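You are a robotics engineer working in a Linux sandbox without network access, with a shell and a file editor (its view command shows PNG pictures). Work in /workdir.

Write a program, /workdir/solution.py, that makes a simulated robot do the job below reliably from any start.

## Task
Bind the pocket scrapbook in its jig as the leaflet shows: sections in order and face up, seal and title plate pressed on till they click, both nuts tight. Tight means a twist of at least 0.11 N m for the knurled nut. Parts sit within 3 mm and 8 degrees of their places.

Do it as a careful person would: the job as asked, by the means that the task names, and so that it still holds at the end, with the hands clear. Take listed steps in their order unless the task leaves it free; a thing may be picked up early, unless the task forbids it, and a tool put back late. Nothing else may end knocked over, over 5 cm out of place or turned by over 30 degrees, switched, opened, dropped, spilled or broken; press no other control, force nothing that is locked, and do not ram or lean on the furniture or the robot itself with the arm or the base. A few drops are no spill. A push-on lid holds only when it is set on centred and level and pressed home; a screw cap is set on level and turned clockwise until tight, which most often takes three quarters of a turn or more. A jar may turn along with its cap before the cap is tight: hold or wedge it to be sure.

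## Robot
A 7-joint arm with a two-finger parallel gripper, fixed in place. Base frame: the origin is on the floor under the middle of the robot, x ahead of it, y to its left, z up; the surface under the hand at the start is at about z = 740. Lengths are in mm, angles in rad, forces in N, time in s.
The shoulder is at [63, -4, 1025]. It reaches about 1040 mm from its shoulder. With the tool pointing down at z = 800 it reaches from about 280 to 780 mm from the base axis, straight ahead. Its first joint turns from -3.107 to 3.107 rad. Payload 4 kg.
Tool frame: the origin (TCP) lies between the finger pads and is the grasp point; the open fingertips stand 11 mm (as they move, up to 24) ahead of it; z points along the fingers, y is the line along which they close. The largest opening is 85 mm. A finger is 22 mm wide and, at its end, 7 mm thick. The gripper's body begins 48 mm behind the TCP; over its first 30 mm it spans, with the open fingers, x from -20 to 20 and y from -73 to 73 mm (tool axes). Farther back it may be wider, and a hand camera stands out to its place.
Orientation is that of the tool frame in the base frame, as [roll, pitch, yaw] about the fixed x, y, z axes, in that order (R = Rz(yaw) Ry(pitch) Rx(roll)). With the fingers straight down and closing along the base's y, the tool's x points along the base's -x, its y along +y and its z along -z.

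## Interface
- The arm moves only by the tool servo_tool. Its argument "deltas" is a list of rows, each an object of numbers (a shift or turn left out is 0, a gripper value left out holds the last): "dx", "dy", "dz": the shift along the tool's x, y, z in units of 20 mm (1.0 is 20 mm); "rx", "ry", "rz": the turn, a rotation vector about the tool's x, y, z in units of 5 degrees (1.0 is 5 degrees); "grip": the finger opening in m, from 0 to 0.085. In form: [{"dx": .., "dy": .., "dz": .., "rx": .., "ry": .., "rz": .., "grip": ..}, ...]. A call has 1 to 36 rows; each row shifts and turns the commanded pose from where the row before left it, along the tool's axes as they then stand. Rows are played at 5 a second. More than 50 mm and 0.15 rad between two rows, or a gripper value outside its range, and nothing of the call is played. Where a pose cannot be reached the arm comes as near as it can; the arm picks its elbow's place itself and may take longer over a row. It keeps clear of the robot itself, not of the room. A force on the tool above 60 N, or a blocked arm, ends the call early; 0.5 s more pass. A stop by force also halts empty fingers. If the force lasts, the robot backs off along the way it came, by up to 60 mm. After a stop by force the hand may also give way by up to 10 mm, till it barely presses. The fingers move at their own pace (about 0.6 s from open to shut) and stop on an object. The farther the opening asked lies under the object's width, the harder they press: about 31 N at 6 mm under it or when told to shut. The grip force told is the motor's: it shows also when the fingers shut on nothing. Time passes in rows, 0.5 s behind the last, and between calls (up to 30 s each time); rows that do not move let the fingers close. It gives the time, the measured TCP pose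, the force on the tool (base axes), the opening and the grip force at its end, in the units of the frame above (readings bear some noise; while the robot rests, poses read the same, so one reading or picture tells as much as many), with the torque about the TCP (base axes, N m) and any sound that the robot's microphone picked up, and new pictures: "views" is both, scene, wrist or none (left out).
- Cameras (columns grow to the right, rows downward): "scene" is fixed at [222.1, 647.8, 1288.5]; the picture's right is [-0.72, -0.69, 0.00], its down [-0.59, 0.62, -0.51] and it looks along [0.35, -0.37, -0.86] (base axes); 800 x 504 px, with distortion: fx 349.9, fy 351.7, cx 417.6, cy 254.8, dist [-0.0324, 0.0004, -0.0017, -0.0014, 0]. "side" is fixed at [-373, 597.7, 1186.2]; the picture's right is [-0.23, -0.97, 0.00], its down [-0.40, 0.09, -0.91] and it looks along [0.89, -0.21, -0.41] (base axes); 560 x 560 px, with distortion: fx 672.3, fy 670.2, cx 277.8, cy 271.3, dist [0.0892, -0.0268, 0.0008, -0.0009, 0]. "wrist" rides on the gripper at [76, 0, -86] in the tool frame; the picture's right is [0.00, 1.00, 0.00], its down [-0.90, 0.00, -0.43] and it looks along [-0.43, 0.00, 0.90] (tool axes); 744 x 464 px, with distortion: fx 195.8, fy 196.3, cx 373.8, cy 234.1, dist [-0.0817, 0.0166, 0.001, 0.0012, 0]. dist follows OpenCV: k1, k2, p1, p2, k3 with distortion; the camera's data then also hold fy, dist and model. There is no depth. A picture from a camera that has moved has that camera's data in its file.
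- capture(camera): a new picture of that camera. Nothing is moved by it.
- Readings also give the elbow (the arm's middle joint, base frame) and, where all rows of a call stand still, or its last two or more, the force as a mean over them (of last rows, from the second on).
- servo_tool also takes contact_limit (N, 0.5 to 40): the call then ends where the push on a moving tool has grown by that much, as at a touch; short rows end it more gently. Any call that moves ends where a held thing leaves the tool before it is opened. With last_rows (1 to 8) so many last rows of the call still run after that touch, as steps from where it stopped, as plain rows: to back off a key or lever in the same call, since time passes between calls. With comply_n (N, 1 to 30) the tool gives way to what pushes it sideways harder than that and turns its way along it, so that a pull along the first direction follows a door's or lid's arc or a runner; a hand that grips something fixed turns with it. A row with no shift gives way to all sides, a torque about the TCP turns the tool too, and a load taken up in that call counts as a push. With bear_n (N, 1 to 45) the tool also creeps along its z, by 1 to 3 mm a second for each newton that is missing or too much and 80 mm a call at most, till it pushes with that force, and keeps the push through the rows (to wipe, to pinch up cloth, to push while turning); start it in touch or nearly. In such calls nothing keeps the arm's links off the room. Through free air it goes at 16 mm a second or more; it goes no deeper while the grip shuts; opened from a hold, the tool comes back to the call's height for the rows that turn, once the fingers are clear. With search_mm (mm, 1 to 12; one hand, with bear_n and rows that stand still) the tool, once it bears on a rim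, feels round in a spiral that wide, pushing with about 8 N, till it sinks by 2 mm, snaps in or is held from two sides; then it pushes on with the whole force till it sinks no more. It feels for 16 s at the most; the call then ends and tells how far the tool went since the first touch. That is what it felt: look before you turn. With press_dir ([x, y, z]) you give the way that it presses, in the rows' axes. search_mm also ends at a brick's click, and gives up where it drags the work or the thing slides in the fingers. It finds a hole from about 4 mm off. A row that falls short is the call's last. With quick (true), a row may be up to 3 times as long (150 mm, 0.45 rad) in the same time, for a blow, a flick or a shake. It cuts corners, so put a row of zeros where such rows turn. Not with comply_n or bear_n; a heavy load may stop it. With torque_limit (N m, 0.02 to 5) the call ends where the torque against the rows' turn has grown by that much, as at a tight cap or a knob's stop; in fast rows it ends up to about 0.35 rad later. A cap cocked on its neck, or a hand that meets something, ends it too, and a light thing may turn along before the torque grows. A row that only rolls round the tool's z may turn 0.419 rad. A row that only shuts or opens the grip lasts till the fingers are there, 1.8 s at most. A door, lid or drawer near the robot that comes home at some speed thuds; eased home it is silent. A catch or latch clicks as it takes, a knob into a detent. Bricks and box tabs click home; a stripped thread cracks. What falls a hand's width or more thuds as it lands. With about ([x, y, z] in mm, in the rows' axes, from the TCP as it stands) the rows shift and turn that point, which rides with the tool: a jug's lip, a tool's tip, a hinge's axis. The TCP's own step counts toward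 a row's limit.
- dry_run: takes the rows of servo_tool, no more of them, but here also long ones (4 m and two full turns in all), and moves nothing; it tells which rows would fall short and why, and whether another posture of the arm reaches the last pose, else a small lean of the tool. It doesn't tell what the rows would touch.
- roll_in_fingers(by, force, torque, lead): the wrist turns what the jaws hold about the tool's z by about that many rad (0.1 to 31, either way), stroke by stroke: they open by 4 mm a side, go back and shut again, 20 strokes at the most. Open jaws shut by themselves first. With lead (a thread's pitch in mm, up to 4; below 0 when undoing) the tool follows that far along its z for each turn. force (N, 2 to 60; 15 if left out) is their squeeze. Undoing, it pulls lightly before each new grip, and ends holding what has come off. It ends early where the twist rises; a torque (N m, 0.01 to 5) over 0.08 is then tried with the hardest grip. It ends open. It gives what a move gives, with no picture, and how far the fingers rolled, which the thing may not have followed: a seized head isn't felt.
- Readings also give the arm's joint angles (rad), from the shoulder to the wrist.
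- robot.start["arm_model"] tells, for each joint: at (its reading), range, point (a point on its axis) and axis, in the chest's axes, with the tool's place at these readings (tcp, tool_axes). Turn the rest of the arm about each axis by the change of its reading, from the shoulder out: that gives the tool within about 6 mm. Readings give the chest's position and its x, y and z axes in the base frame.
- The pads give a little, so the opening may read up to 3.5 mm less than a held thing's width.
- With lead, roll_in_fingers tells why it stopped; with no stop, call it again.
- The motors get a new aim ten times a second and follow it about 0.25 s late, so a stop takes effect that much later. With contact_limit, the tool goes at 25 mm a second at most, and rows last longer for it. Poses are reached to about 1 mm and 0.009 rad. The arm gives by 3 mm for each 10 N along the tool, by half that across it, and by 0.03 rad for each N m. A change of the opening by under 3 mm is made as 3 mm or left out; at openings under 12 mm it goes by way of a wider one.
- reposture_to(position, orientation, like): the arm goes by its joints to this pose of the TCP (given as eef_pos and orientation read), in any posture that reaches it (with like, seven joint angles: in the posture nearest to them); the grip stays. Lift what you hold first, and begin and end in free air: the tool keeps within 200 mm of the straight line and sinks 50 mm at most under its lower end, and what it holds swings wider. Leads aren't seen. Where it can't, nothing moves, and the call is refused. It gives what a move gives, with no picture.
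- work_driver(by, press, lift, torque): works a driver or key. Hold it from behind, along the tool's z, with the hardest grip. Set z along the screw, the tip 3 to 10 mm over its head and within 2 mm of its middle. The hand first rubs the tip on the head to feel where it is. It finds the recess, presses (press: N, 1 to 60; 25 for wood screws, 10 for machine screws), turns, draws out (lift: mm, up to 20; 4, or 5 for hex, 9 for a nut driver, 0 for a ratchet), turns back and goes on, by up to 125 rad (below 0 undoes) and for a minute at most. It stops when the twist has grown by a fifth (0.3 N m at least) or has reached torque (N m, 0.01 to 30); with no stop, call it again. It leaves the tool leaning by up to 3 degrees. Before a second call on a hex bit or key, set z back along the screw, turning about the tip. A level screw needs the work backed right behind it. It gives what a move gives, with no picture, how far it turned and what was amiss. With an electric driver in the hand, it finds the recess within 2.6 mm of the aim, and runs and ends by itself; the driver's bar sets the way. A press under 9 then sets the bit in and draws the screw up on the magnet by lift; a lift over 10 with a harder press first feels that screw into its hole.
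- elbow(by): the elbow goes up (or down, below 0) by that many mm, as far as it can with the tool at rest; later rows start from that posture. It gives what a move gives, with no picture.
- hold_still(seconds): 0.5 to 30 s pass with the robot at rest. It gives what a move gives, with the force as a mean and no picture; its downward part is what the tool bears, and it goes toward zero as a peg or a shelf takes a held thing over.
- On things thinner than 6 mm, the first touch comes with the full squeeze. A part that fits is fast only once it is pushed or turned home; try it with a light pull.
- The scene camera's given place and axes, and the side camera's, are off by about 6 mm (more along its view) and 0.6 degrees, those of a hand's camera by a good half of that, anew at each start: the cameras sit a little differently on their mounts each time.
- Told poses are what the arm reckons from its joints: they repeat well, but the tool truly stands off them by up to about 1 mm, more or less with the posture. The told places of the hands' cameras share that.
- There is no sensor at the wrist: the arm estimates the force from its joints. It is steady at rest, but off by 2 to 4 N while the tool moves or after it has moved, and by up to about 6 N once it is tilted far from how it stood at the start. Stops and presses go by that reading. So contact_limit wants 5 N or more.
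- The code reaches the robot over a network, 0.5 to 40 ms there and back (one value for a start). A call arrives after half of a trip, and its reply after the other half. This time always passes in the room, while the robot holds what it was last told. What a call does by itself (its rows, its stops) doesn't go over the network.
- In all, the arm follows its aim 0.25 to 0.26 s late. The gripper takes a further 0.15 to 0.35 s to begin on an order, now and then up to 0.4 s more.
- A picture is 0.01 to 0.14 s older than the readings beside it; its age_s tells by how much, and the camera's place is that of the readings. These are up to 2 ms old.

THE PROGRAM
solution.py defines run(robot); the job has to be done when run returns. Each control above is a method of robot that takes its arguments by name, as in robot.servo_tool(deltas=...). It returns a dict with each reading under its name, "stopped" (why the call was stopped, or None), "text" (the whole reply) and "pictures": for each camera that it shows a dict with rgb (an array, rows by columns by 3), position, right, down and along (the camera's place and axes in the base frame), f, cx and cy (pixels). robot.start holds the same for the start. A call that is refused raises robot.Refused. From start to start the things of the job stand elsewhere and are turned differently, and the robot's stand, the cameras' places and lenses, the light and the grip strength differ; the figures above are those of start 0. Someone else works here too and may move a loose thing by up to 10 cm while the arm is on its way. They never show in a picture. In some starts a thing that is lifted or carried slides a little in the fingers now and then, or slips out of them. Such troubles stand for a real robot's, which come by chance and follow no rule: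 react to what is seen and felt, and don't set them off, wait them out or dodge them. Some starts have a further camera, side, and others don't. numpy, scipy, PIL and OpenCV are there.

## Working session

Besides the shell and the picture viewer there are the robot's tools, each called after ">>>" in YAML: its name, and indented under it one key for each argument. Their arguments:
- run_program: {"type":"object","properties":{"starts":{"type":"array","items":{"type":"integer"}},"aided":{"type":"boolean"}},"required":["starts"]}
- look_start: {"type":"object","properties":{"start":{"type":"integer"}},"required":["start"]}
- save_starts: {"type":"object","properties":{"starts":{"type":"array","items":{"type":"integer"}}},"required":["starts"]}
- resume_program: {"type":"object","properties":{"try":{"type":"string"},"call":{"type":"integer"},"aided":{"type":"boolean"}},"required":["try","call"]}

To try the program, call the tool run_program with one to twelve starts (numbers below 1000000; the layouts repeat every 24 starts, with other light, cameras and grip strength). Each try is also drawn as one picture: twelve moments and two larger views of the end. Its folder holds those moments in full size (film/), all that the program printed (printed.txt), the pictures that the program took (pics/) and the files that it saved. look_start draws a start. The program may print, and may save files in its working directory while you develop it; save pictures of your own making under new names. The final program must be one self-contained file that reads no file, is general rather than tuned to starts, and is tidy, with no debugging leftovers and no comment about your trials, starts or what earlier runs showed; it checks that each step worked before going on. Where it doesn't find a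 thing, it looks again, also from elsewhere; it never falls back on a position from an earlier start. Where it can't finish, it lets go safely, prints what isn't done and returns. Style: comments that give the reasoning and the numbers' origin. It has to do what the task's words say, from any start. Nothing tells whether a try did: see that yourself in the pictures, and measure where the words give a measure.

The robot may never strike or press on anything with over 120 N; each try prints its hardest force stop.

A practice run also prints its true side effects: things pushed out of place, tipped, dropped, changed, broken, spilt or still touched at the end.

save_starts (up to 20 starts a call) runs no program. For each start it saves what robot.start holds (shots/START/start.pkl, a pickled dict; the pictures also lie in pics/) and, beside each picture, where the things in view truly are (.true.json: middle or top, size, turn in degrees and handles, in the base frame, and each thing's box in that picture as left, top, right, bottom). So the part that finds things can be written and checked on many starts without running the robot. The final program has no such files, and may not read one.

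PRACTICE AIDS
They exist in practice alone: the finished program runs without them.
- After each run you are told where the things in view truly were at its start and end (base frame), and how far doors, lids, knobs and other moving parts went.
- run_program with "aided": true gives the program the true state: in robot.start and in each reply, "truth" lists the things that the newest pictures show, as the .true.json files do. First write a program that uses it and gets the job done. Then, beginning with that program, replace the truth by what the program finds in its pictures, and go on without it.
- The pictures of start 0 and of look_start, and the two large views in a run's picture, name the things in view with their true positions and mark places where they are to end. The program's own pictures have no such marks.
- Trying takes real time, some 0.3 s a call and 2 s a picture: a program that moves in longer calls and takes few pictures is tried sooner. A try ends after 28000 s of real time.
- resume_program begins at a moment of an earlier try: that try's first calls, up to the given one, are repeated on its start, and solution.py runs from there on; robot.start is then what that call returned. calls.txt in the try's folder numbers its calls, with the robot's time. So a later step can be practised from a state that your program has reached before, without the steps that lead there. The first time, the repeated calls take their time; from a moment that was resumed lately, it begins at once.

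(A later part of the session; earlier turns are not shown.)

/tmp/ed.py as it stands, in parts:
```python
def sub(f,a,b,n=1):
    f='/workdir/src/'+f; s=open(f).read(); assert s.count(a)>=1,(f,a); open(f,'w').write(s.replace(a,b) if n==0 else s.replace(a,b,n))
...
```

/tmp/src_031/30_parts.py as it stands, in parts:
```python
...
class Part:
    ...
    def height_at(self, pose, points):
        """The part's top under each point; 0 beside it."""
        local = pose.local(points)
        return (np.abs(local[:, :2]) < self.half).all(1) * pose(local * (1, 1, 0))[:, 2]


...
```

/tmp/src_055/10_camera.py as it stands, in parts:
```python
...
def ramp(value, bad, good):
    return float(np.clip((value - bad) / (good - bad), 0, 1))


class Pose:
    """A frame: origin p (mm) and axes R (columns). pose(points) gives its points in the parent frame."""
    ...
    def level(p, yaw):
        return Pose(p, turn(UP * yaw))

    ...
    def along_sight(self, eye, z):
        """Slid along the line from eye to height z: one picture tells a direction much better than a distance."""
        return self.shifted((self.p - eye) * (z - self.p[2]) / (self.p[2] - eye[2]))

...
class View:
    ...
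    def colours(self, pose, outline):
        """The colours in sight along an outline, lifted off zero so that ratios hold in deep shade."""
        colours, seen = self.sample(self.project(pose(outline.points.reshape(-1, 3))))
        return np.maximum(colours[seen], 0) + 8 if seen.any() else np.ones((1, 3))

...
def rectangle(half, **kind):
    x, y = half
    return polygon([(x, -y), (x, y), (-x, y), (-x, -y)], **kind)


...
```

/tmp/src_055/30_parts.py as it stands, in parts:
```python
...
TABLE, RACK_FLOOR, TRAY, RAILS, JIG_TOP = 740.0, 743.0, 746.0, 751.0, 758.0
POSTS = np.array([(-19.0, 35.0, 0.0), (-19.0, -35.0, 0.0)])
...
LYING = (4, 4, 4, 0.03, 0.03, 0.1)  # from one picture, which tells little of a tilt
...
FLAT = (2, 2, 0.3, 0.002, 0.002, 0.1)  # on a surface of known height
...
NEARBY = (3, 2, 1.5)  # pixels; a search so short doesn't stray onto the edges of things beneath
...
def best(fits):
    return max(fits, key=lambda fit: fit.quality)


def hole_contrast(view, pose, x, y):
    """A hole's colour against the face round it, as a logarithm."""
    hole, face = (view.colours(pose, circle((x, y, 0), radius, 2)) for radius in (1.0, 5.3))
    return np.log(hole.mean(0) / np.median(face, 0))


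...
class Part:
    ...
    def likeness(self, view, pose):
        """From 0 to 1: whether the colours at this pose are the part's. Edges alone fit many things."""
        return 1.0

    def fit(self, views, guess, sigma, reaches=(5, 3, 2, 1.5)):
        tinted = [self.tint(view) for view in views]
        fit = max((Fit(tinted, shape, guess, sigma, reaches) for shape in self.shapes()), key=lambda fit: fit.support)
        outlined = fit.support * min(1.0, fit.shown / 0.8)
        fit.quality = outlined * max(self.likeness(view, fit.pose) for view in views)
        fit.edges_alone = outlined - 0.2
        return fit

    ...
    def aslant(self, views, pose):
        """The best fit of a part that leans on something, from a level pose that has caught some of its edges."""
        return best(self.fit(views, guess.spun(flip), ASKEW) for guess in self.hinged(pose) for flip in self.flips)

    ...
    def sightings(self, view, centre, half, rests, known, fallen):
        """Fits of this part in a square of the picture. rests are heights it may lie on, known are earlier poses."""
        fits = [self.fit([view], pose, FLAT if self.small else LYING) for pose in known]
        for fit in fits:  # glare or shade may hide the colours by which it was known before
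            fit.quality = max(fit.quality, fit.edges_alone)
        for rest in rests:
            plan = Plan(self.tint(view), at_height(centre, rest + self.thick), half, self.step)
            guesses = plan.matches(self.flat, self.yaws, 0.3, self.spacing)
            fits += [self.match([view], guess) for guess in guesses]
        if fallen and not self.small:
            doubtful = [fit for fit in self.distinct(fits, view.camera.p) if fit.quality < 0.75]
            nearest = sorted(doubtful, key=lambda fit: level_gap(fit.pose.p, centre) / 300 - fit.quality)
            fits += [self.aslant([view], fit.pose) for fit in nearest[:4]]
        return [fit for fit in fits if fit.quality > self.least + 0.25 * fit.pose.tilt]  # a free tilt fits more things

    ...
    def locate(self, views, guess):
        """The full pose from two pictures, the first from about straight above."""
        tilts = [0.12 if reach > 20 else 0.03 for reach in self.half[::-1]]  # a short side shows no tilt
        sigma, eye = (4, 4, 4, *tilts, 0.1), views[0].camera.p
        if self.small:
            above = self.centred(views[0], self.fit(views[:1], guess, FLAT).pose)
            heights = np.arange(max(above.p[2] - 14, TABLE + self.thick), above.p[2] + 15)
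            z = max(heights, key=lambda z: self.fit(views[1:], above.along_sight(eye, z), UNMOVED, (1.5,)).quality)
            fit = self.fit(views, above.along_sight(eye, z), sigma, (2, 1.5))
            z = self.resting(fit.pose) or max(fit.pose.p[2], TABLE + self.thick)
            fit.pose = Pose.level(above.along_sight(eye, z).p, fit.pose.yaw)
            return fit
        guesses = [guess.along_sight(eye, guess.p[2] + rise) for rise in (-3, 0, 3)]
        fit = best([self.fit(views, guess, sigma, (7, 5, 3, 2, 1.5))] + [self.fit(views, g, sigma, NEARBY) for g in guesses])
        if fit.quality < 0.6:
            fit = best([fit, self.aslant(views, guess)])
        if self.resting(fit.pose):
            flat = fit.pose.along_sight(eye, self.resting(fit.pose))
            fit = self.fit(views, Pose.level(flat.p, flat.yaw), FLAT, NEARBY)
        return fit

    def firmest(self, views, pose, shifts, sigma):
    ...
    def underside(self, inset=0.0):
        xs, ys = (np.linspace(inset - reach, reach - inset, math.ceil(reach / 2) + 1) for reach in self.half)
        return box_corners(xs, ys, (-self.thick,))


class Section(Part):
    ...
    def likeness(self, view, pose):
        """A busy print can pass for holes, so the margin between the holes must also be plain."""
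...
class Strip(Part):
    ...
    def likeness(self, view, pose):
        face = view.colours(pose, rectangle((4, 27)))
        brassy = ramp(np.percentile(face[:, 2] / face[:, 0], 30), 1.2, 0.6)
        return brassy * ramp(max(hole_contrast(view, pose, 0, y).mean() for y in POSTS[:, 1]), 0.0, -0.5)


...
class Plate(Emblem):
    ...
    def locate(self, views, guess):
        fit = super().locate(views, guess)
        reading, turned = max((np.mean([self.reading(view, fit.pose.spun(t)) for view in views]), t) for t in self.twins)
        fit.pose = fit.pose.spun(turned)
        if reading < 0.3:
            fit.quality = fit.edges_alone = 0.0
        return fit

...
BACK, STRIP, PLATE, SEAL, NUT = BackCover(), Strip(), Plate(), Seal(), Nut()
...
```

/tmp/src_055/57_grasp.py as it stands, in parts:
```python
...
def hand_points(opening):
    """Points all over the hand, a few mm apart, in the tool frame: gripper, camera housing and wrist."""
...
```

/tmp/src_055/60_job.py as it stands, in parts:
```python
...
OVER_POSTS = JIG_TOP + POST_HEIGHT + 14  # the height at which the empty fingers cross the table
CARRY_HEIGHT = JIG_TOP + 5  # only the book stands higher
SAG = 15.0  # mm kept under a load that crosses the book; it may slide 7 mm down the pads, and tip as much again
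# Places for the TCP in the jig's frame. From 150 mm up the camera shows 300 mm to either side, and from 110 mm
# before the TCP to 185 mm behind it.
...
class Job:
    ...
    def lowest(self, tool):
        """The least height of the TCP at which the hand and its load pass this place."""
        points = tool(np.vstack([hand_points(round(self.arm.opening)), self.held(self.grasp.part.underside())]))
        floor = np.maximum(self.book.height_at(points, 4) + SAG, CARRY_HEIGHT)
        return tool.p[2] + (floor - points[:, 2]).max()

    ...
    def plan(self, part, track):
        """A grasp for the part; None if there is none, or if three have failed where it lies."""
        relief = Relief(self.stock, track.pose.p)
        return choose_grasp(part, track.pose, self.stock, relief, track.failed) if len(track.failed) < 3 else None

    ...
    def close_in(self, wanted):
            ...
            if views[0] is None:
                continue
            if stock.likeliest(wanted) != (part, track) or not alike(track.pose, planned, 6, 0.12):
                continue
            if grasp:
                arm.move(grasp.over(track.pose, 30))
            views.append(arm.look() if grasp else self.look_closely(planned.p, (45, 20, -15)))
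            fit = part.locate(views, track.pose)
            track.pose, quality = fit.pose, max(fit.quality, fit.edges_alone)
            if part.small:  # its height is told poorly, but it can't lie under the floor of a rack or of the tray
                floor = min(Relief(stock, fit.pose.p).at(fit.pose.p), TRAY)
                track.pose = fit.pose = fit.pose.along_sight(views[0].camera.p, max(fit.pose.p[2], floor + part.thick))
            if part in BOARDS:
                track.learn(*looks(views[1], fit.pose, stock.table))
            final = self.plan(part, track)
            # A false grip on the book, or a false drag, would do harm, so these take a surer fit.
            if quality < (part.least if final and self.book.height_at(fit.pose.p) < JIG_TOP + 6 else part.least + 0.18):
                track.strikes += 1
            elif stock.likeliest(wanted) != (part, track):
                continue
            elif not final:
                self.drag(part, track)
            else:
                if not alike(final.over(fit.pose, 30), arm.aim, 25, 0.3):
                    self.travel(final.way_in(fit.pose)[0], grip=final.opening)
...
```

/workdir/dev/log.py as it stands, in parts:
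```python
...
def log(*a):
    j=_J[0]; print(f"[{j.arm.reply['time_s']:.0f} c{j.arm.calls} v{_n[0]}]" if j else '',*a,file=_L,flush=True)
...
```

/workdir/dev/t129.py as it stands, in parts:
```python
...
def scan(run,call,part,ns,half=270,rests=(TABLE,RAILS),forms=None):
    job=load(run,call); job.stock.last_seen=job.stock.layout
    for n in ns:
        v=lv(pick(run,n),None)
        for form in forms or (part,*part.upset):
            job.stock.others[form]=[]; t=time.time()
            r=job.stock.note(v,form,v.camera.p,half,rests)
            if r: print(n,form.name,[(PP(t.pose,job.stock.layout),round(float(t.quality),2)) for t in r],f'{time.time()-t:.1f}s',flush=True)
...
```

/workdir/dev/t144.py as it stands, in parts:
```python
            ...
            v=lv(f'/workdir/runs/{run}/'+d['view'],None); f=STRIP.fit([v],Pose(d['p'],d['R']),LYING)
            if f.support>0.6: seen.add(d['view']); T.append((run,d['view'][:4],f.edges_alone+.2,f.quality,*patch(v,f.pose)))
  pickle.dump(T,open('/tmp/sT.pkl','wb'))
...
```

```bash
cd /workdir; cat > /tmp/e3.py <<'E'
import sys; sys.path.insert(0,'/tmp')
from ed import *
f='30_parts.py'
sub(f,'''def hole_contrast(''','''def familiar(fit):
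    """Glare or shade may hide the colours of a part that was seen there before, so its edges alone count nearly as much."""
    fit.quality = max(fit.quality, fit.outlined - 0.2)
    return fit


def hole_contrast(''')
sub(f,'''        outlined = fit.support * min(1.0, fit.shown / 0.8)
        fit.quality = outlined * max(self.likeness(view, fit.pose) for view in views)
        fit.edges_alone = outlined - 0.2
''','''        fit.outlined = fit.support * min(1.0, fit.shown / 0.8)
        fit.quality = fit.outlined * max(self.likeness(view, fit.pose) for view in views)
''')
sub(f,'''        fits = [self.fit([view], pose, FLAT if self.small else LYING) for pose in known]
        for fit in fits:  # glare or shade may hide the colours by which it was known before
            fit.quality = max(fit.quality, fit.edges_alone)
''','''        fits = [familiar(self.fit([view], pose, FLAT if self.small else LYING)) for pose in known]
''')
sub(f,'''            fit.pose = Pose.level(above.along_sight(eye, z).p, fit.pose.yaw)
            return fit
''','''            fit.pose = Pose.level(above.along_sight(eye, z).p, fit.pose.yaw)
            return familiar(fit)
''')
sub(f,'''        fit = best([self.fit(views, guess, sigma, (7, 5, 3, 2, 1.5))] + [self.fit(views, g, sigma, NEARBY) for g in guesses])
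        if fit.quality < 0.6:
            fit = best([fit, self.aslant(views, guess)])
''','''        fits = [self.fit(views, guess, sigma, (7, 5, 3, 2, 1.5))] + [self.fit(views, g, sigma, NEARBY) for g in guesses]
        fit = best(map(familiar, fits))
        if fit.quality < 0.6:
            fit = best([fit, self.aslant(views, guess)])
''')
sub(f,'''            fit = self.fit(views, Pose.level(flat.p, flat.yaw), FLAT, NEARBY)
        return fit
''','''            fit = self.fit(views, Pose.level(flat.p, flat.yaw), FLAT, NEARBY)
        return familiar(fit)
''')
sub(f,'fit.quality = fit.edges_alone = 0.0','fit.quality = 0.0')
sub(f,'''        face = view.colours(pose, rectangle((4, 27)))
        brassy = ramp(np.percentile(face[:, 2] / face[:, 0], 30), 1.2, 0.6)
        return brassy * ramp(max(hole_contrast(view, pose, 0, y).mean() for y in POSTS[:, 1]), 0.0, -0.5)
''','''        """A rail looks the same all along. Each hole, dark or pale, stands out from the brass 7 mm before and behind it."""
        face = np.maximum(view.plan(pose, (2, POSTS[0, 1] + 8), 1.0)[0], 0) + 8
        spots = np.abs(np.log(face[7:-7] / np.sqrt(face[:-14] * face[14:]))).max(-1).mean(1)
        pierced = min(spots[:3].mean(), spots[-3:].mean()) - np.median(spots)
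        return ramp(np.percentile(face[..., 2] / face[..., 0], 30), 1.2, 0.6) * ramp(pierced, 0.05, 0.3)
''')
f='60_job.py'
sub(f,'''            track.pose, quality = fit.pose, max(fit.quality, fit.edges_alone)
''','''            track.pose = fit.pose
''')
sub(f,'''            if quality < (part.least if final and self.book.height_at(fit.pose.p) < JIG_TOP + 6 else part.least + 0.18):''',
'''            harmless = final and self.book.height_at(fit.pose.p) < JIG_TOP + 6
            if fit.quality < part.least + (0 if harmless else 0.18):''')
sub(f,'''CARRY_HEIGHT = JIG_TOP + 5  # only the book stands higher
SAG = 15.0  # mm kept under a load that crosses the book; it may slide 7 mm down the pads, and tip as much again
''','''SAG = 15.0  # mm kept under a load; it may slide 7 mm down the pads, and tip as much again
''')
sub(f,'''        points = tool(np.vstack([hand_points(round(self.arm.opening)), self.held(self.grasp.part.underside())]))
        floor = np.maximum(self.book.height_at(points, 4) + SAG, CARRY_HEIGHT)
''','''        part = self.grasp.part
        points = tool(np.vstack([hand_points(round(self.arm.opening)), self.held(part.underside())]))
        # A small part can't tip far. It goes lower over the table, so as not to tumble away if it falls.
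        floor = np.maximum(self.book.height_at(points, 4) + SAG, RAILS + (12 if part.small else Section.thick + SAG))
''')
E
python /tmp/e3.py; bash dev/build.sh dev/log.py; cd dev; sed -i 's/f.edges_alone+.2/f.outlined/' t14[345].py; python t141.py; python - <<'E'
from t129 import *
scan('035_start223',441,STRIP,[155,156,157,158,159,160,173,174,175,176,177,178,179,180],forms=(STRIP,*STRIP.upset))
scan('055_start249',448,STRIP,[163,164,165,166,167,168,170,172,174,181,186,187,193,194,199,206,212,218],forms=(STRIP,))
E
```

```text
2681 solution.py
154 (-133.1,43.4,753.5 y177.3 t1.1) sup 0.81 shown 1.00 like 1.00 q 0.81 possible True tool (-134.0,8.8,845.5 y87.8 t0.2)
155 (-133.3,42.0,752.4 y177.3 t1.1) sup 0.82 shown 1.00 like 1.00 q 0.82 possible True tool (-132.7,44.8,799.4 y87.4 t1.0)
156 (-132.4,43.9,754.7 y177.2 t0.3) sup 0.88 shown 1.00 like 1.00 q 0.88 possible True tool (-114.6,28.8,857.4 y87.6 t17.1)
157 (-132.4,44.2,754.4 y177.3 t0.2) sup 0.89 shown 1.00 like 1.00 q 0.89 possible True tool (-114.8,17.7,860.6 y87.6 t17.6)
158 (-133.0,43.4,753.7 y177.4 t0.7) sup 0.80 shown 1.00 like 1.00 q 0.80 possible True tool (-135.2,-4.5,847.1 y87.3 t1.0)
159 (-132.9,43.6,754.8 y177.1 t0.2) sup 0.74 shown 1.00 like 0.90 q 0.66 possible True tool (-134.2,31.5,800.6 y87.3 t0.3)
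160 (-133.0,42.6,753.7 y177.5 t0.4) sup 0.86 shown 1.00 like 1.00 q 0.86 possible True tool (-132.7,3.0,836.4 y87.9 t11.3)
161 (-132.8,43.3,755.6 y177.2 t0.7) sup 0.84 shown 1.00 like 0.60 q 0.50 possible True tool (-135.4,-3.6,845.7 y87.5 t0.7)
162 (-133.1,43.6,754.2 y177.2 t0.3) sup 0.77 shown 1.00 like 1.00 q 0.77 possible True tool (-133.4,31.6,802.2 y87.1 t1.0)
163 (-132.8,43.4,752.9 y179.3 t0.1) sup 0.46 shown 1.00 like 0.00 q 0.00 possible True tool (-140.1,0.4,847.4 y86.3 t11.4)
164 (-133.0,43.2,754.4 y178.6 t0.1) sup 0.56 shown 1.00 like 0.02 q 0.01 possible True tool (-132.8,-26.0,861.9 y90.3 t0.2)
165 (-135.0,43.8,752.3 y173.6 t0.2) sup 0.51 shown 1.00 like 0.00 q 0.00 possible True tool (-192.6,-50.9,862.9 y90.3 t0.2)
154 155 (-133.1,43.2,754.2 y177.3 t0.0) 0.8 0.8
   plain (-133.1,43.3,754.4 y177.3 t0.3) 0.8 0.8
158 159 (-133.0,43.4,754.1 y177.3 t0.0) 0.76 0.76
   plain (-133.0,43.4,753.9 y177.3 t0.9) 0.78 0.78
161 162 (-133.0,43.4,754.0 y177.2 t0.0) 0.78 0.78
   plain (-133.0,43.3,753.4 y177.2 t1.1) 0.77 0.77
155 brass strip on its edge [('(31.1,117.6,757.3 y-87.6 t0.0)', 0.96), ('(21.6,111.1,773.2 y87.9 t0.0)', 0.46)] 4.2s
156 brass strip [('(34.5,117.6,744.3 y-84.4 t22.0)', 0.65)] 2.7s
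156 brass strip on its edge [('(31.0,119.1,752.9 y-89.9 t0.0)', 0.98), ('(37.7,118.3,754.6 y89.9 t0.0)', 0.9), ('(21.4,109.9,755.1 y90.0 t0.0)', 0.66)] 4.3s
173 brass strip on its edge [('(30.7,118.3,752.2 y-89.9 t0.0)', 0.56)] 4.4s
175 brass strip on its edge [('(28.2,115.5,745.0 y89.9 t0.0)', 0.44)] 4.4s
176 brass strip on its edge [('(26.6,119.1,751.4 y89.5 t0.0)', 0.98), ('(39.0,117.4,757.1 y89.9 t0.0)', 0.52)] 4.4s
180 brass strip on its edge [('(30.4,115.3,754.5 y89.9 t0.0)', 0.91)] 4.5s
166 brass strip [('(-138.9,44.2,754.3 y-1.6 t0.2)', 0.76)] 2.7s
167 brass strip [('(-138.7,45.0,754.7 y-1.7 t0.4)', 0.79)] 2.7s
168 brass strip [('(-135.9,42.9,748.6 y-3.1 t4.2)', 0.69)] 2.8s
172 brass strip [('(-140.4,44.7,750.9 y-2.8 t2.6)', 0.58)] 2.6s
193 brass strip [('(-141.3,44.6,749.7 y-1.1 t1.2)', 0.74)] 2.6s
194 brass strip [('(-138.1,44.1,754.4 y-1.4 t0.8)', 0.7)] 2.6s
199 brass strip [('(-137.0,44.1,755.5 y-1.5 t0.5)', 0.9)] 2.7s
206 brass strip [('(-139.6,44.6,753.1 y-2.6 t0.7)', 0.87)] 2.7s
218 brass strip [('(-139.0,44.6,753.9 y-1.7 t0.1)', 0.82)] 2.7s
```

>>> run_program:
  starts: [249,250,252,253,254,255,256,257,258,259,260,261]

```text
start 249: the program ran to its end; ended at 1171 s after 651 calls; force stops 0; side effects: none; picture: runs/056_start249/film.png
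truly, at the start (base frame, mm): binding jig middle [225.0, 570.0, 751.0], turned 0.0 degrees; back cover middle [65.0, 493.0, 783.0], turned -178.0 degrees; road map section middle [495.0, 581.0, 753.0], turned -11.0 degrees; marbled section middle [-89.0, 482.0, 753.0], turned -1.0 degrees; ledger section middle [472.0, 443.0, 753.0], turned -7.0 degrees; bus ticket section middle [92.0, 615.0, 753.0], turned -3.0 degrees; postage section middle [582.0, 567.0, 753.0], turned -11.0 degrees; music section middle [-1.0, 478.0, 753.0], turned -1.0 degrees; blue patterned section middle [408.0, 596.0, 753.0], turned -7.0 degrees; moth section middle [-84.0, 621.0, 753.0], turned -3.0 degrees; dictionary section middle [559.0, 429.0, 753.0], turned -11.0 degrees; shell section middle [4.0, 618.0, 753.0], turned -1.0 degrees; front cover middle [385.0, 457.0, 753.0], turned -9.0 degrees; brass spine strip middle [220.0, 727.0, 752.0], turned 81.0 degrees; bee seal medallion middle [225.0, 448.0, 754.0], turned -16.0 degrees; title plate middle [286.0, 430.0, 753.0], turned -16.0 degrees
truly, at the end (base frame, mm): binding jig middle [225.0, 570.0, 751.0], turned 0.0 degrees; back cover middle [225.0, 570.0, 789.0], turned 0.0 degrees; road map section middle [225.0, 570.0, 763.0], turned 0.0 degrees; marbled section middle [225.0, 570.0, 768.0], turned 0.0 degrees; ledger section middle [225.0, 569.0, 772.0], turned 0.0 degrees; bus ticket section middle [226.0, 569.0, 777.0], turned 0.0 degrees; postage section middle [225.0, 570.0, 781.0], turned 0.0 degrees; music section middle [225.0, 570.0, 785.0], turned 0.0 degrees; blue patterned section middle [225.0, 570.0, 790.0], turned 1.0 degrees; moth section middle [226.0, 570.0, 794.0], turned 1.0 degrees; dictionary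 section middle [225.0, 570.0, 799.0], turned 0.0 degrees; shell section middle [225.0, 569.0, 803.0], turned 0.0 degrees; front cover middle [225.0, 570.0, 808.0], turned 0.0 degrees; brass spine strip middle [206.0, 569.0, 810.0], turned -180.0 degrees; bee seal medallion middle [234.0, 546.0, 812.0], turned 0.0 degrees; title plate middle [234.0, 594.0, 811.0], turned 0.0 degrees
The scrapbook is bound.

start 250: the program ran to its end; ended at 951 s after 642 calls; force stops 0; side effects: none; picture: runs/056_start250/film.png
truly, at the start (base frame, mm): binding jig middle [562.0, 244.0, 751.0], turned -45.0 degrees; back cover middle [251.0, 477.0, 772.0], turned 146.0 degrees; road map section middle [753.0, 126.0, 753.0], turned -46.0 degrees; marbled section middle [264.0, 372.0, 753.0], turned -44.0 degrees; ledger section middle [655.0, 26.0, 753.0], turned -42.0 degrees; bus ticket section middle [488.0, 346.0, 753.0], turned -46.0 degrees; postage section middle [815.0, 64.0, 753.0], turned -46.0 degrees; music section middle [327.0, 310.0, 753.0], turned -44.0 degrees; blue patterned section middle [690.0, 187.0, 753.0], turned -42.0 degrees; moth section middle [363.0, 471.0, 753.0], turned -46.0 degrees; dictionary section middle [717.0, -36.0, 753.0], turned -46.0 degrees; shell section middle [426.0, 409.0, 753.0], turned -44.0 degrees; front cover middle [592.0, 87.0, 753.0], turned -44.0 degrees; brass spine strip middle [693.0, 338.0, 752.0], turned 60.0 degrees; bee seal medallion middle [429.0, 176.0, 754.0], turned -37.0 degrees; title plate middle [480.0, 138.0, 753.0], turned -37.0 degrees
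truly, at the end (base frame, mm): binding jig middle [573.0, 298.0, 751.0], turned -47.0 degrees; back cover middle [574.0, 299.0, 789.0], turned -47.0 degrees; road map section middle [573.0, 299.0, 763.0], turned -47.0 degrees; marbled section middle [574.0, 298.0, 767.0], turned -47.0 degrees; ledger section middle [574.0, 298.0, 772.0], turned -47.0 degrees; bus ticket section middle [573.0, 299.0, 776.0], turned -47.0 degrees; postage section middle [574.0, 299.0, 781.0], turned -47.0 degrees; music section middle [573.0, 299.0, 785.0], turned -47.0 degrees; blue patterned section middle [574.0, 299.0, 789.0], turned -46.0 degrees; moth section middle [574.0, 299.0, 794.0], turned -47.0 degrees; dictionary section middle [575.0, 299.0, 798.0], turned -46.0 degrees; shell section middle [574.0, 299.0, 803.0], turned -46.0 degrees; front cover middle [575.0, 299.0, 807.0], turned -46.0 degrees; brass spine strip middle [703.0, 353.0, 748.0], turned 60.0 degrees; bee seal medallion middle [563.0, 276.0, 811.0], turned -47.0 degrees; title plate middle [598.0, 309.0, 811.0], turned -47.0 degrees
too long

start 252: the program ran to its end; ended at 1296 s after 730 calls; force stops 0; side effects: none; picture: runs/056_start252/film.png
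truly, at the start (base frame, mm): binding jig middle [491.0, 244.0, 751.0], turned -45.0 degrees; back cover middle [265.0, 263.0, 783.0], turned -49.0 degrees; road map section middle [745.0, 120.0, 753.0], turned -50.0 degrees; marbled section middle [149.0, 395.0, 753.0], turned -48.0 degrees; ledger section middle [642.0, 26.0, 753.0], turned -46.0 degrees; bus ticket section middle [371.0, 355.0, 753.0], turned -50.0 degrees; postage section middle [805.0, 55.0, 753.0], turned -50.0 degrees; music section middle [207.0, 329.0, 753.0], turned -48.0 degrees; blue patterned section middle [686.0, 185.0, 753.0], turned -46.0 degrees; moth section middle [255.0, 487.0, 753.0], turned -50.0 degrees; dictionary section middle [701.0, -39.0, 753.0], turned -50.0 degrees; shell section middle [313.0, 421.0, 753.0], turned -48.0 degrees; front cover middle [582.0, 91.0, 753.0], turned -48.0 degrees; brass spine strip middle [608.0, 333.0, 752.0], turned 72.0 degrees; bee seal medallion middle [387.0, 132.0, 754.0], turned -59.0 degrees; title plate middle [420.0, 77.0, 753.0], turned -59.0 degrees
truly, at the end (base frame, mm): binding jig middle [491.0, 244.0, 751.0], turned -45.0 degrees; back cover middle [492.0, 244.0, 789.0], turned -45.0 degrees; road map section middle [492.0, 244.0, 763.0], turned -44.0 degrees; marbled section middle [492.0, 245.0, 768.0], turned -44.0 degrees; ledger section middle [491.0, 244.0, 772.0], turned -45.0 degrees; bus ticket section middle [492.0, 244.0, 777.0], turned -45.0 degrees; postage section middle [491.0, 244.0, 781.0], turned -45.0 degrees; music section middle [492.0, 244.0, 785.0], turned -45.0 degrees; blue patterned section middle [491.0, 244.0, 790.0], turned -45.0 degrees; moth section middle [492.0, 244.0, 794.0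], turned -44.0 degrees; dictionary section middle [491.0, 244.0, 799.0], turned -45.0 degrees; shell section middle [492.0, 244.0, 803.0], turned -44.0 degrees; front cover middle [491.0, 244.0, 808.0], turned -44.0 degrees; brass spine strip middle [477.0, 257.0, 810.0], turned -45.0 degrees; bee seal medallion middle [481.0, 220.0, 812.0], turned -44.0 degrees; title plate middle [514.0, 255.0, 811.0], turned -44.0 degrees
The scrapbook is bound.

start 253: the program ran to its end; ended at 1312 s after 769 calls; force stops 0; side effects: none; picture: runs/056_start253/film.png
truly, at the start (base frame, mm): binding jig middle [633.0, 103.0, 751.0], turned -45.0 degrees; back cover middle [417.0, 67.0, 783.0], turned 157.0 degrees; road map section middle [820.0, -24.0, 753.0], turned -39.0 degrees; marbled section middle [330.0, 223.0, 753.0], turned -48.0 degrees; ledger section middle [737.0, -136.0, 753.0], turned -35.0 degrees; bus ticket section middle [552.0, 182.0, 753.0], turned -50.0 degrees; postage section middle [891.0, -77.0, 753.0], turned -39.0 degrees; music section middle [388.0, 157.0, 753.0], turned -48.0 degrees; blue patterned section middle [750.0, 28.0, 753.0], turned -35.0 degrees; moth section middle [436.0, 315.0, 753.0], turned -50.0 degrees; dictionary section middle [807.0, -189.0, 753.0], turned -39.0 degrees; shell section middle [494.0, 249.0, 753.0], turned -48.0 degrees; front cover middle [666.0, -84.0, 753.0], turned -37.0 degrees; brass spine strip middle [722.0, 186.0, 752.0], turned 36.0 degrees; bee seal medallion middle [503.0, -15.0, 754.0], turned -36.0 degrees; title plate middle [555.0, -53.0, 753.0], turned -36.0 degrees
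truly, at the end (base frame, mm): binding jig middle [582.0, 70.0, 751.0], turned -43.0 degrees; back cover middle [582.0, 70.0, 789.0], turned -43.0 degrees; road map section middle [581.0, 70.0, 763.0], turned -42.0 degrees; marbled section middle [581.0, 71.0, 768.0], turned -43.0 degrees; ledger section middle [581.0, 70.0, 772.0], turned -43.0 degrees; bus ticket section middle [581.0, 71.0, 777.0], turned -43.0 degrees; postage section middle [582.0, 70.0, 781.0], turned -42.0 degrees; music section middle [582.0, 70.0, 785.0], turned -43.0 degrees; blue patterned section middle [581.0, 70.0, 790.0], turned -43.0 degrees; moth section middle [581.0, 71.0, 794.0], turned -43.0 degrees; dictionary section middle [582.0, 71.0, 799.0], turned -42.0 degrees; shell section middle [582.0, 71.0, 803.0], turned -42.0 degrees; front cover middle [581.0, 71.0, 808.0], turned -42.0 degrees; brass spine strip middle [568.0, 84.0, 810.0], turned 138.0 degrees; bee seal medallion middle [572.0, 47.0, 812.0], turned -42.0 degrees; title plate middle [604.0, 82.0, 811.0], turned -43.0 degrees
The scrapbook is bound.

start 254: the program ran to its end; ended at 1124 s after 622 calls; force stops 0; side effects: none; picture: runs/056_start254/film.png
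truly, at the start (base frame, mm): binding jig middle [385.0, -492.0, 751.0], turned -135.0 degrees; back cover middle [581.0, -152.0, 774.0], turned -167.0 degrees; road map section middle [252.0, -658.0, 753.0], turned -140.0 degrees; marbled section middle [498.0, -184.0, 753.0], turned -134.0 degrees; ledger section middle [157.0, -555.0, 753.0], turned -136.0 degrees; bus ticket section middle [474.0, -407.0, 753.0], turned -136.0 degrees; postage section middle [187.0, -718.0, 753.0], turned -140.0 degrees; music section middle [436.0, -247.0, 753.0], turned -134.0 degrees; blue patterned section middle [317.0, -599.0, 753.0], turned -136.0 degrees; moth section middle [598.0, -282.0, 753.0], turned -136.0 degrees; dictionary section middle [92.0, -614.0, 753.0], turned -140.0 degrees; shell section middle [536.0, -345.0, 753.0], turned -134.0 degrees; front cover middle [222.0, -495.0, 753.0], turned -138.0 degrees; brass spine strip middle [493.0, -551.0, 752.0], turned -31.0 degrees; bee seal medallion middle [281.0, -360.0, 754.0], turned -144.0 degrees; title plate middle [229.0, -397.0, 753.0], turned -144.0 degrees
truly, at the end (base frame, mm): binding jig middle [385.0, -492.0, 751.0], turned -135.0 degrees; back cover middle [385.0, -491.0, 789.0], turned -135.0 degrees; road map section middle [385.0, -492.0, 763.0], turned -136.0 degrees; marbled section middle [385.0, -492.0, 768.0], turned -135.0 degrees; ledger section middle [385.0, -491.0, 772.0], turned -135.0 degrees; bus ticket section middle [385.0, -491.0, 777.0], turned -135.0 degrees; postage section middle [385.0, -492.0, 781.0], turned -135.0 degrees; music section middle [385.0, -492.0, 785.0], turned -135.0 degrees; blue patterned section middle [385.0, -491.0, 790.0], turned -135.0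 degrees; moth section middle [385.0, -491.0, 794.0], turned -135.0 degrees; dictionary section middle [385.0, -491.0, 799.0], turned -135.0 degrees; shell section middle [385.0, -492.0, 803.0], turned -135.0 degrees; front cover middle [385.0, -492.0, 808.0], turned -135.0 degrees; brass spine strip middle [398.0, -477.0, 810.0], turned 45.0 degrees; bee seal medallion middle [362.0, -481.0, 812.0], turned -136.0 degrees; title plate middle [396.0, -515.0, 811.0], turned -135.0 degrees
The scrapbook is bound.

start 255: the program ran to its end; ended at 1155 s after 654 calls; force stops 0; side effects: none; picture: runs/056_start255/film.png
truly, at the start (base frame, mm): binding jig middle [275.0, 520.0, 751.0], turned 0.0 degrees; back cover middle [151.0, 423.0, 783.0], turned 3.0 degrees; road map section middle [533.0, 562.0, 753.0], turned -10.0 degrees; marbled section middle [-24.0, 413.0, 753.0], turned 4.0 degrees; ledger section middle [514.0, 423.0, 753.0], turned -6.0 degrees; bus ticket section middle [143.0, 562.0, 753.0], turned 2.0 degrees; postage section middle [620.0, 550.0, 753.0], turned -10.0 degrees; music section middle [64.0, 418.0, 753.0], turned 4.0 degrees; blue patterned section middle [446.0, 574.0, 753.0], turned -6.0 degrees; moth section middle [-32.0, 552.0, 753.0], turned 2.0 degrees; dictionary section middle [601.0, 411.0, 753.0], turned -10.0 degrees; shell section middle [56.0, 557.0, 753.0], turned 4.0 degrees; front cover middle [426.0, 435.0, 753.0], turned -8.0 degrees; brass spine strip middle [281.0, 657.0, 752.0], turned 99.0 degrees; bee seal medallion middle [245.0, 374.0, 754.0], turned 22.0 degrees; title plate middle [304.0, 398.0, 753.0], turned 22.0 degrees
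truly, at the end (base frame, mm): binding jig middle [275.0, 520.0, 751.0], turned 0.0 degrees; back cover middle [275.0, 520.0, 789.0], turned 0.0 degrees; road map section middle [275.0, 520.0, 763.0], turned 1.0 degrees; marbled section middle [275.0, 520.0, 768.0], turned 1.0 degrees; ledger section middle [275.0, 520.0, 772.0], turned 1.0 degrees; bus ticket section middle [275.0, 520.0, 777.0], turned 1.0 degrees; postage section middle [275.0, 520.0, 781.0], turned 1.0 degrees; music section middle [275.0, 520.0, 785.0], turned 1.0 degrees; blue patterned section middle [275.0, 520.0, 790.0], turned 1.0 degrees; moth section middle [275.0, 520.0, 794.0], turned 1.0 degrees; dictionary section middle [275.0, 520.0, 799.0], turned 0.0 degrees; shell section middle [275.0, 521.0, 803.0], turned 1.0 degrees; front cover middle [275.0, 521.0, 808.0], turned 1.0 degrees; brass spine strip middle [256.0, 520.0, 810.0], turned -180.0 degrees; bee seal medallion middle [284.0, 497.0, 812.0], turned -1.0 degrees; title plate middle [284.0, 545.0, 811.0], turned -1.0 degrees
The scrapbook is bound.

start 256: the program ran to its end; ended at 1142 s after 640 calls; force stops 0; side effects: none; picture: runs/056_start256/film.png
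truly, at the start (base frame, mm): binding jig middle [325.0, 470.0, 751.0], turned 0.0 degrees; back cover middle [161.0, 389.0, 783.0], turned 19.0 degrees; road map section middle [520.0, 467.0, 753.0], turned 0.0 degrees; marbled section middle [-4.0, 375.0, 753.0], turned 0.0 degrees; ledger section middle [525.0, 327.0, 753.0], turned 4.0 degrees; bus ticket section middle [174.0, 512.0, 753.0], turned -2.0 degrees; postage section middle [608.0, 470.0, 753.0], turned 0.0 degrees; music section middle [84.0, 373.0, 753.0], turned 0.0 degrees; blue patterned section middle [432.0, 464.0, 753.0], turned 4.0 degrees; moth section middle [-2.0, 515.0, 753.0], turned -2.0 degrees; dictionary section middle [613.0, 331.0, 753.0], turned 0.0 degrees; shell section middle [86.0, 513.0, 753.0], turned 0.0 degrees; front cover middle [437.0, 324.0, 753.0], turned 2.0 degrees; brass spine strip middle [304.0, 589.0, 752.0], turned 88.0 degrees; bee seal medallion middle [258.0, 339.0, 754.0], turned -14.0 degrees; title plate middle [320.0, 323.0, 753.0], turned -14.0 degrees
truly, at the end (base frame, mm): binding jig middle [325.0, 470.0, 751.0], turned 0.0 degrees; back cover middle [325.0, 470.0, 789.0], turned 0.0 degrees; road map section middle [325.0, 470.0, 763.0], turned 1.0 degrees; marbled section middle [325.0, 470.0, 768.0], turned 0.0 degrees; ledger section middle [325.0, 470.0, 772.0], turned 0.0 degrees; bus ticket section middle [325.0, 471.0, 777.0], turned 0.0 degrees; postage section middle [325.0, 470.0, 781.0], turned 1.0 degrees; music section middle [325.0, 470.0, 785.0], turned 1.0 degrees; blue patterned section middle [325.0, 470.0, 790.0], turned 1.0 degrees; moth section middle [325.0, 470.0, 794.0], turned 0.0 degrees; dictionary section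 middle [325.0, 470.0, 799.0], turned 0.0 degrees; shell section middle [325.0, 470.0, 803.0], turned 1.0 degrees; front cover middle [325.0, 470.0, 808.0], turned 1.0 degrees; brass spine strip middle [306.0, 470.0, 810.0], turned -180.0 degrees; bee seal medallion middle [334.0, 446.0, 812.0], turned 2.0 degrees; title plate middle [334.0, 494.0, 811.0], turned 0.0 degrees
The scrapbook is bound.

start 257: the program ran to its end; ended at 1114 s after 625 calls; force stops 0; side effects: none; picture: runs/056_start257/film.png
truly, at the start (base frame, mm): binding jig middle [325.0, 520.0, 751.0], turned 0.0 degrees; back cover middle [-59.0, 454.0, 772.0], turned 5.0 degrees; road map section middle [563.0, 531.0, 753.0], turned 0.0 degrees; marbled section middle [25.0, 402.0, 753.0], turned 0.0 degrees; ledger section middle [568.0, 391.0, 753.0], turned 4.0 degrees; bus ticket section middle [204.0, 538.0, 753.0], turned -2.0 degrees; postage section middle [651.0, 535.0, 753.0], turned 0.0 degrees; music section middle [113.0, 400.0, 753.0], turned 0.0 degrees; blue patterned section middle [475.0, 528.0, 753.0], turned 4.0 degrees; moth section middle [28.0, 542.0, 753.0], turned -2.0 degrees; dictionary section middle [656.0, 395.0, 753.0], turned 0.0 degrees; shell section middle [116.0, 540.0, 753.0], turned 0.0 degrees; front cover middle [481.0, 388.0, 753.0], turned 2.0 degrees; brass spine strip middle [323.0, 647.0, 752.0], turned 87.0 degrees; bee seal medallion middle [297.0, 378.0, 754.0], turned -15.0 degrees; title plate middle [358.0, 361.0, 753.0], turned -15.0 degrees
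truly, at the end (base frame, mm): binding jig middle [325.0, 520.0, 751.0], turned 0.0 degrees; back cover middle [325.0, 520.0, 789.0], turned 1.0 degrees; road map section middle [325.0, 520.0, 763.0], turned 1.0 degrees; marbled section middle [326.0, 520.0, 768.0], turned 0.0 degrees; ledger section middle [325.0, 520.0, 772.0], turned 0.0 degrees; bus ticket section middle [325.0, 520.0, 777.0], turned 0.0 degrees; postage section middle [325.0, 520.0, 781.0], turned 0.0 degrees; music section middle [325.0, 520.0, 785.0], turned 0.0 degrees; blue patterned section middle [325.0, 520.0, 790.0], turned 0.0 degrees; moth section middle [325.0, 520.0, 794.0], turned 0.0 degrees; dictionary section middle [325.0, 520.0, 799.0], turned 1.0 degrees; shell section middle [325.0, 521.0, 803.0], turned 0.0 degrees; front cover middle [325.0, 521.0, 808.0], turned 1.0 degrees; brass spine strip middle [306.0, 520.0, 810.0], turned -179.0 degrees; bee seal medallion middle [334.0, 497.0, 812.0], turned -1.0 degrees; title plate middle [333.0, 545.0, 811.0], turned 0.0 degrees
The scrapbook is bound.

start 258: the program ran to its end; ended at 1183 s after 662 calls; force stops 0; side effects: none; picture: runs/056_start258/film.png
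truly, at the start (base frame, mm): binding jig middle [491.0, 456.0, 751.0], turned -45.0 degrees; back cover middle [304.0, 541.0, 782.0], turned -51.0 degrees; road map section middle [669.0, 346.0, 753.0], turned -39.0 degrees; marbled section middle [227.0, 670.0, 753.0], turned -49.0 degrees; ledger section middle [584.0, 235.0, 753.0], turned -35.0 degrees; bus ticket section middle [448.0, 624.0, 753.0], turned -51.0 degrees; postage section middle [739.0, 292.0, 753.0], turned -39.0 degrees; music section middle [284.0, 602.0, 753.0], turned -49.0 degrees; blue patterned section middle [599.0, 399.0, 753.0], turned -35.0 degrees; moth section middle [335.0, 759.0, 753.0], turned -51.0 degrees; dictionary section middle [654.0, 181.0, 753.0], turned -39.0 degrees; shell section middle [391.0, 692.0, 753.0], turned -49.0 degrees; front cover middle [514.0, 288.0, 753.0], turned -37.0 degrees; brass spine strip middle [583.0, 551.0, 752.0], turned 30.0 degrees; bee seal medallion middle [357.0, 416.0, 754.0], turned -41.0 degrees; title plate middle [405.0, 374.0, 753.0], turned -41.0 degrees
truly, at the end (base frame, mm): binding jig middle [491.0, 456.0, 751.0], turned -45.0 degrees; back cover middle [492.0, 457.0, 789.0], turned -45.0 degrees; road map section middle [491.0, 457.0, 763.0], turned -44.0 degrees; marbled section middle [491.0, 457.0, 768.0], turned -45.0 degrees; ledger section middle [491.0, 456.0, 772.0], turned -45.0 degrees; bus ticket section middle [491.0, 456.0, 777.0], turned -45.0 degrees; postage section middle [491.0, 457.0, 781.0], turned -45.0 degrees; music section middle [491.0, 456.0, 785.0], turned -45.0 degrees; blue patterned section middle [492.0, 457.0, 790.0], turned -45.0 degrees; moth section middle [492.0, 457.0, 794.0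], turned -45.0 degrees; dictionary section middle [492.0, 457.0, 799.0], turned -45.0 degrees; shell section middle [492.0, 457.0, 803.0], turned -45.0 degrees; front cover middle [492.0, 457.0, 808.0], turned -45.0 degrees; brass spine strip middle [478.0, 470.0, 810.0], turned -45.0 degrees; bee seal medallion middle [481.0, 434.0, 812.0], turned -45.0 degrees; title plate middle [515.0, 468.0, 811.0], turned -45.0 degrees
The scrapbook is bound.

start 259: the program ran to its end; ended at 1218 s after 665 calls; force stops 0; side effects: none; picture: runs/056_start259/film.png
truly, at the start (base frame, mm): binding jig middle [622.0, 158.0, 751.0], turned -31.0 degrees; back cover middle [420.0, 206.0, 783.0], turned -29.0 degrees; road map section middle [808.0, 7.0, 753.0], turned -48.0 degrees; marbled section middle [292.0, 311.0, 753.0], turned -41.0 degrees; ledger section middle [706.0, -90.0, 753.0], turned -44.0 degrees; bus ticket section middle [517.0, 298.0, 753.0], turned -43.0 degrees; postage section middle [868.0, -57.0, 753.0], turned -48.0 degrees; music section middle [358.0, 253.0, 753.0], turned -41.0 degrees; blue patterned section middle [747.0, 71.0, 753.0], turned -44.0 degrees; moth section middle [386.0, 416.0, 753.0], turned -43.0 degrees; dictionary section middle [767.0, -153.0, 753.0], turned -48.0 degrees; shell section middle [451.0, 357.0, 753.0], turned -41.0 degrees; front cover middle [646.0, -26.0, 753.0], turned -46.0 degrees; brass spine strip middle [798.0, 221.0, 752.0], turned 47.0 degrees; bee seal medallion middle [507.0, 83.0, 754.0], turned -35.0 degrees; title plate middle [559.0, 46.0, 753.0], turned -35.0 degrees
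truly, at the end (base frame, mm): binding jig middle [622.0, 158.0, 751.0], turned -31.0 degrees; back cover middle [622.0, 158.0, 789.0], turned -31.0 degrees; road map section middle [622.0, 158.0, 763.0], turned -30.0 degrees; marbled section middle [621.0, 158.0, 768.0], turned -30.0 degrees; ledger section middle [621.0, 157.0, 772.0], turned -31.0 degrees; bus ticket section middle [621.0, 157.0, 777.0], turned -30.0 degrees; postage section middle [622.0, 158.0, 781.0], turned -31.0 degrees; music section middle [621.0, 158.0, 785.0], turned -30.0 degrees; blue patterned section middle [622.0, 158.0, 790.0], turned -30.0 degrees; moth section middle [622.0, 158.0, 794.0], turned -31.0 degrees; dictionary section middle [622.0, 158.0, 799.0], turned -31.0 degrees; shell section middle [622.0, 157.0, 803.0], turned -31.0 degrees; front cover middle [622.0, 158.0, 808.0], turned -31.0 degrees; brass spine strip middle [606.0, 168.0, 810.0], turned 149.0 degrees; bee seal medallion middle [617.0, 133.0, 812.0], turned -30.0 degrees; title plate middle [642.0, 174.0, 811.0], turned -31.0 degrees
The scrapbook is bound.

start 260: the program ran to its end; ended at 1166 s after 647 calls; force stops 0; side effects: none; picture: runs/056_start260/film.png
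truly, at the start (base frame, mm): binding jig middle [375.0, 470.0, 751.0], turned 0.0 degrees; back cover middle [211.0, 329.0, 783.0], turned 150.0 degrees; road map section middle [583.0, 479.0, 753.0], turned 11.0 degrees; marbled section middle [28.0, 356.0, 753.0], turned 4.0 degrees; ledger section middle [615.0, 342.0, 753.0], turned 15.0 degrees; bus ticket section middle [197.0, 505.0, 753.0], turned 2.0 degrees; postage section middle [668.0, 499.0, 753.0], turned 11.0 degrees; music section middle [116.0, 361.0, 753.0], turned 4.0 degrees; blue patterned section middle [497.0, 458.0, 753.0], turned 15.0 degrees; moth section middle [21.0, 496.0, 753.0], turned 2.0 degrees; dictionary section middle [700.0, 363.0, 753.0], turned 11.0 degrees; shell section middle [109.0, 501.0, 753.0], turned 4.0 degrees; front cover middle [529.0, 322.0, 753.0], turned 13.0 degrees; brass spine strip middle [430.0, 615.0, 752.0], turned 63.0 degrees; bee seal medallion middle [309.0, 325.0, 754.0], turned 16.0 degrees; title plate middle [371.0, 343.0, 753.0], turned 16.0 degrees
truly, at the end (base frame, mm): binding jig middle [375.0, 470.0, 751.0], turned 0.0 degrees; back cover middle [375.0, 470.0, 789.0], turned 0.0 degrees; road map section middle [375.0, 469.0, 763.0], turned 0.0 degrees; marbled section middle [375.0, 470.0, 768.0], turned 0.0 degrees; ledger section middle [375.0, 469.0, 772.0], turned 1.0 degrees; bus ticket section middle [375.0, 469.0, 777.0], turned 1.0 degrees; postage section middle [375.0, 469.0, 781.0], turned 1.0 degrees; music section middle [375.0, 469.0, 785.0], turned 0.0 degrees; blue patterned section middle [375.0, 469.0, 790.0], turned 0.0 degrees; moth section middle [375.0, 469.0, 794.0], turned 0.0 degrees; dictionary section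 middle [375.0, 470.0, 799.0], turned 1.0 degrees; shell section middle [375.0, 470.0, 803.0], turned 1.0 degrees; front cover middle [375.0, 470.0, 808.0], turned 1.0 degrees; brass spine strip middle [356.0, 469.0, 810.0], turned -179.0 degrees; bee seal medallion middle [384.0, 446.0, 812.0], turned 0.0 degrees; title plate middle [384.0, 494.0, 811.0], turned 1.0 degrees
The scrapbook is bound.

start 261: the program ran to its end; ended at 1170 s after 653 calls; force stops 0; side effects: none; picture: runs/056_start261/film.png
truly, at the start (base frame, mm): binding jig middle [425.0, 470.0, 751.0], turned 0.0 degrees; back cover middle [312.0, 372.0, 783.0], turned 4.0 degrees; road map section middle [655.0, 475.0, 753.0], turned -1.0 degrees; marbled section middle [139.0, 339.0, 753.0], turned 9.0 degrees; ledger section middle [659.0, 335.0, 753.0], turned 3.0 degrees; bus ticket section middle [295.0, 501.0, 753.0], turned 7.0 degrees; postage section middle [743.0, 477.0, 753.0], turned -1.0 degrees; music section middle [226.0, 350.0, 753.0], turned 9.0 degrees; blue patterned section middle [567.0, 472.0, 753.0], turned 3.0 degrees; moth section middle [120.0, 477.0, 753.0], turned 7.0 degrees; dictionary section middle [747.0, 337.0, 753.0], turned -1.0 degrees; shell section middle [207.0, 489.0, 753.0], turned 9.0 degrees; front cover middle [571.0, 332.0, 753.0], turned 1.0 degrees; brass spine strip middle [444.0, 621.0, 752.0], turned 61.0 degrees; bee seal medallion middle [412.0, 351.0, 754.0], turned 1.0 degrees; title plate middle [476.0, 353.0, 753.0], turned 1.0 degrees
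truly, at the end (base frame, mm): binding jig middle [425.0, 470.0, 751.0], turned 0.0 degrees; back cover middle [425.0, 470.0, 789.0], turned 0.0 degrees; road map section middle [425.0, 470.0, 763.0], turned 0.0 degrees; marbled section middle [425.0, 470.0, 768.0], turned 1.0 degrees; ledger section middle [425.0, 469.0, 772.0], turned 0.0 degrees; bus ticket section middle [425.0, 469.0, 777.0], turned 0.0 degrees; postage section middle [425.0, 470.0, 781.0], turned 1.0 degrees; music section middle [426.0, 470.0, 785.0], turned 0.0 degrees; blue patterned section middle [425.0, 470.0, 790.0], turned 0.0 degrees; moth section middle [425.0, 470.0, 794.0], turned 1.0 degrees; dictionary section middle [425.0, 470.0, 799.0], turned 1.0 degrees; shell section middle [425.0, 470.0, 803.0], turned 0.0 degrees; front cover middle [425.0, 470.0, 808.0], turned 0.0 degrees; brass spine strip middle [406.0, 469.0, 810.0], turned -180.0 degrees; bee seal medallion middle [434.0, 446.0, 812.0], turned 1.0 degrees; title plate middle [434.0, 494.0, 811.0], turned 0.0 degrees
The scrapbook is bound.
```

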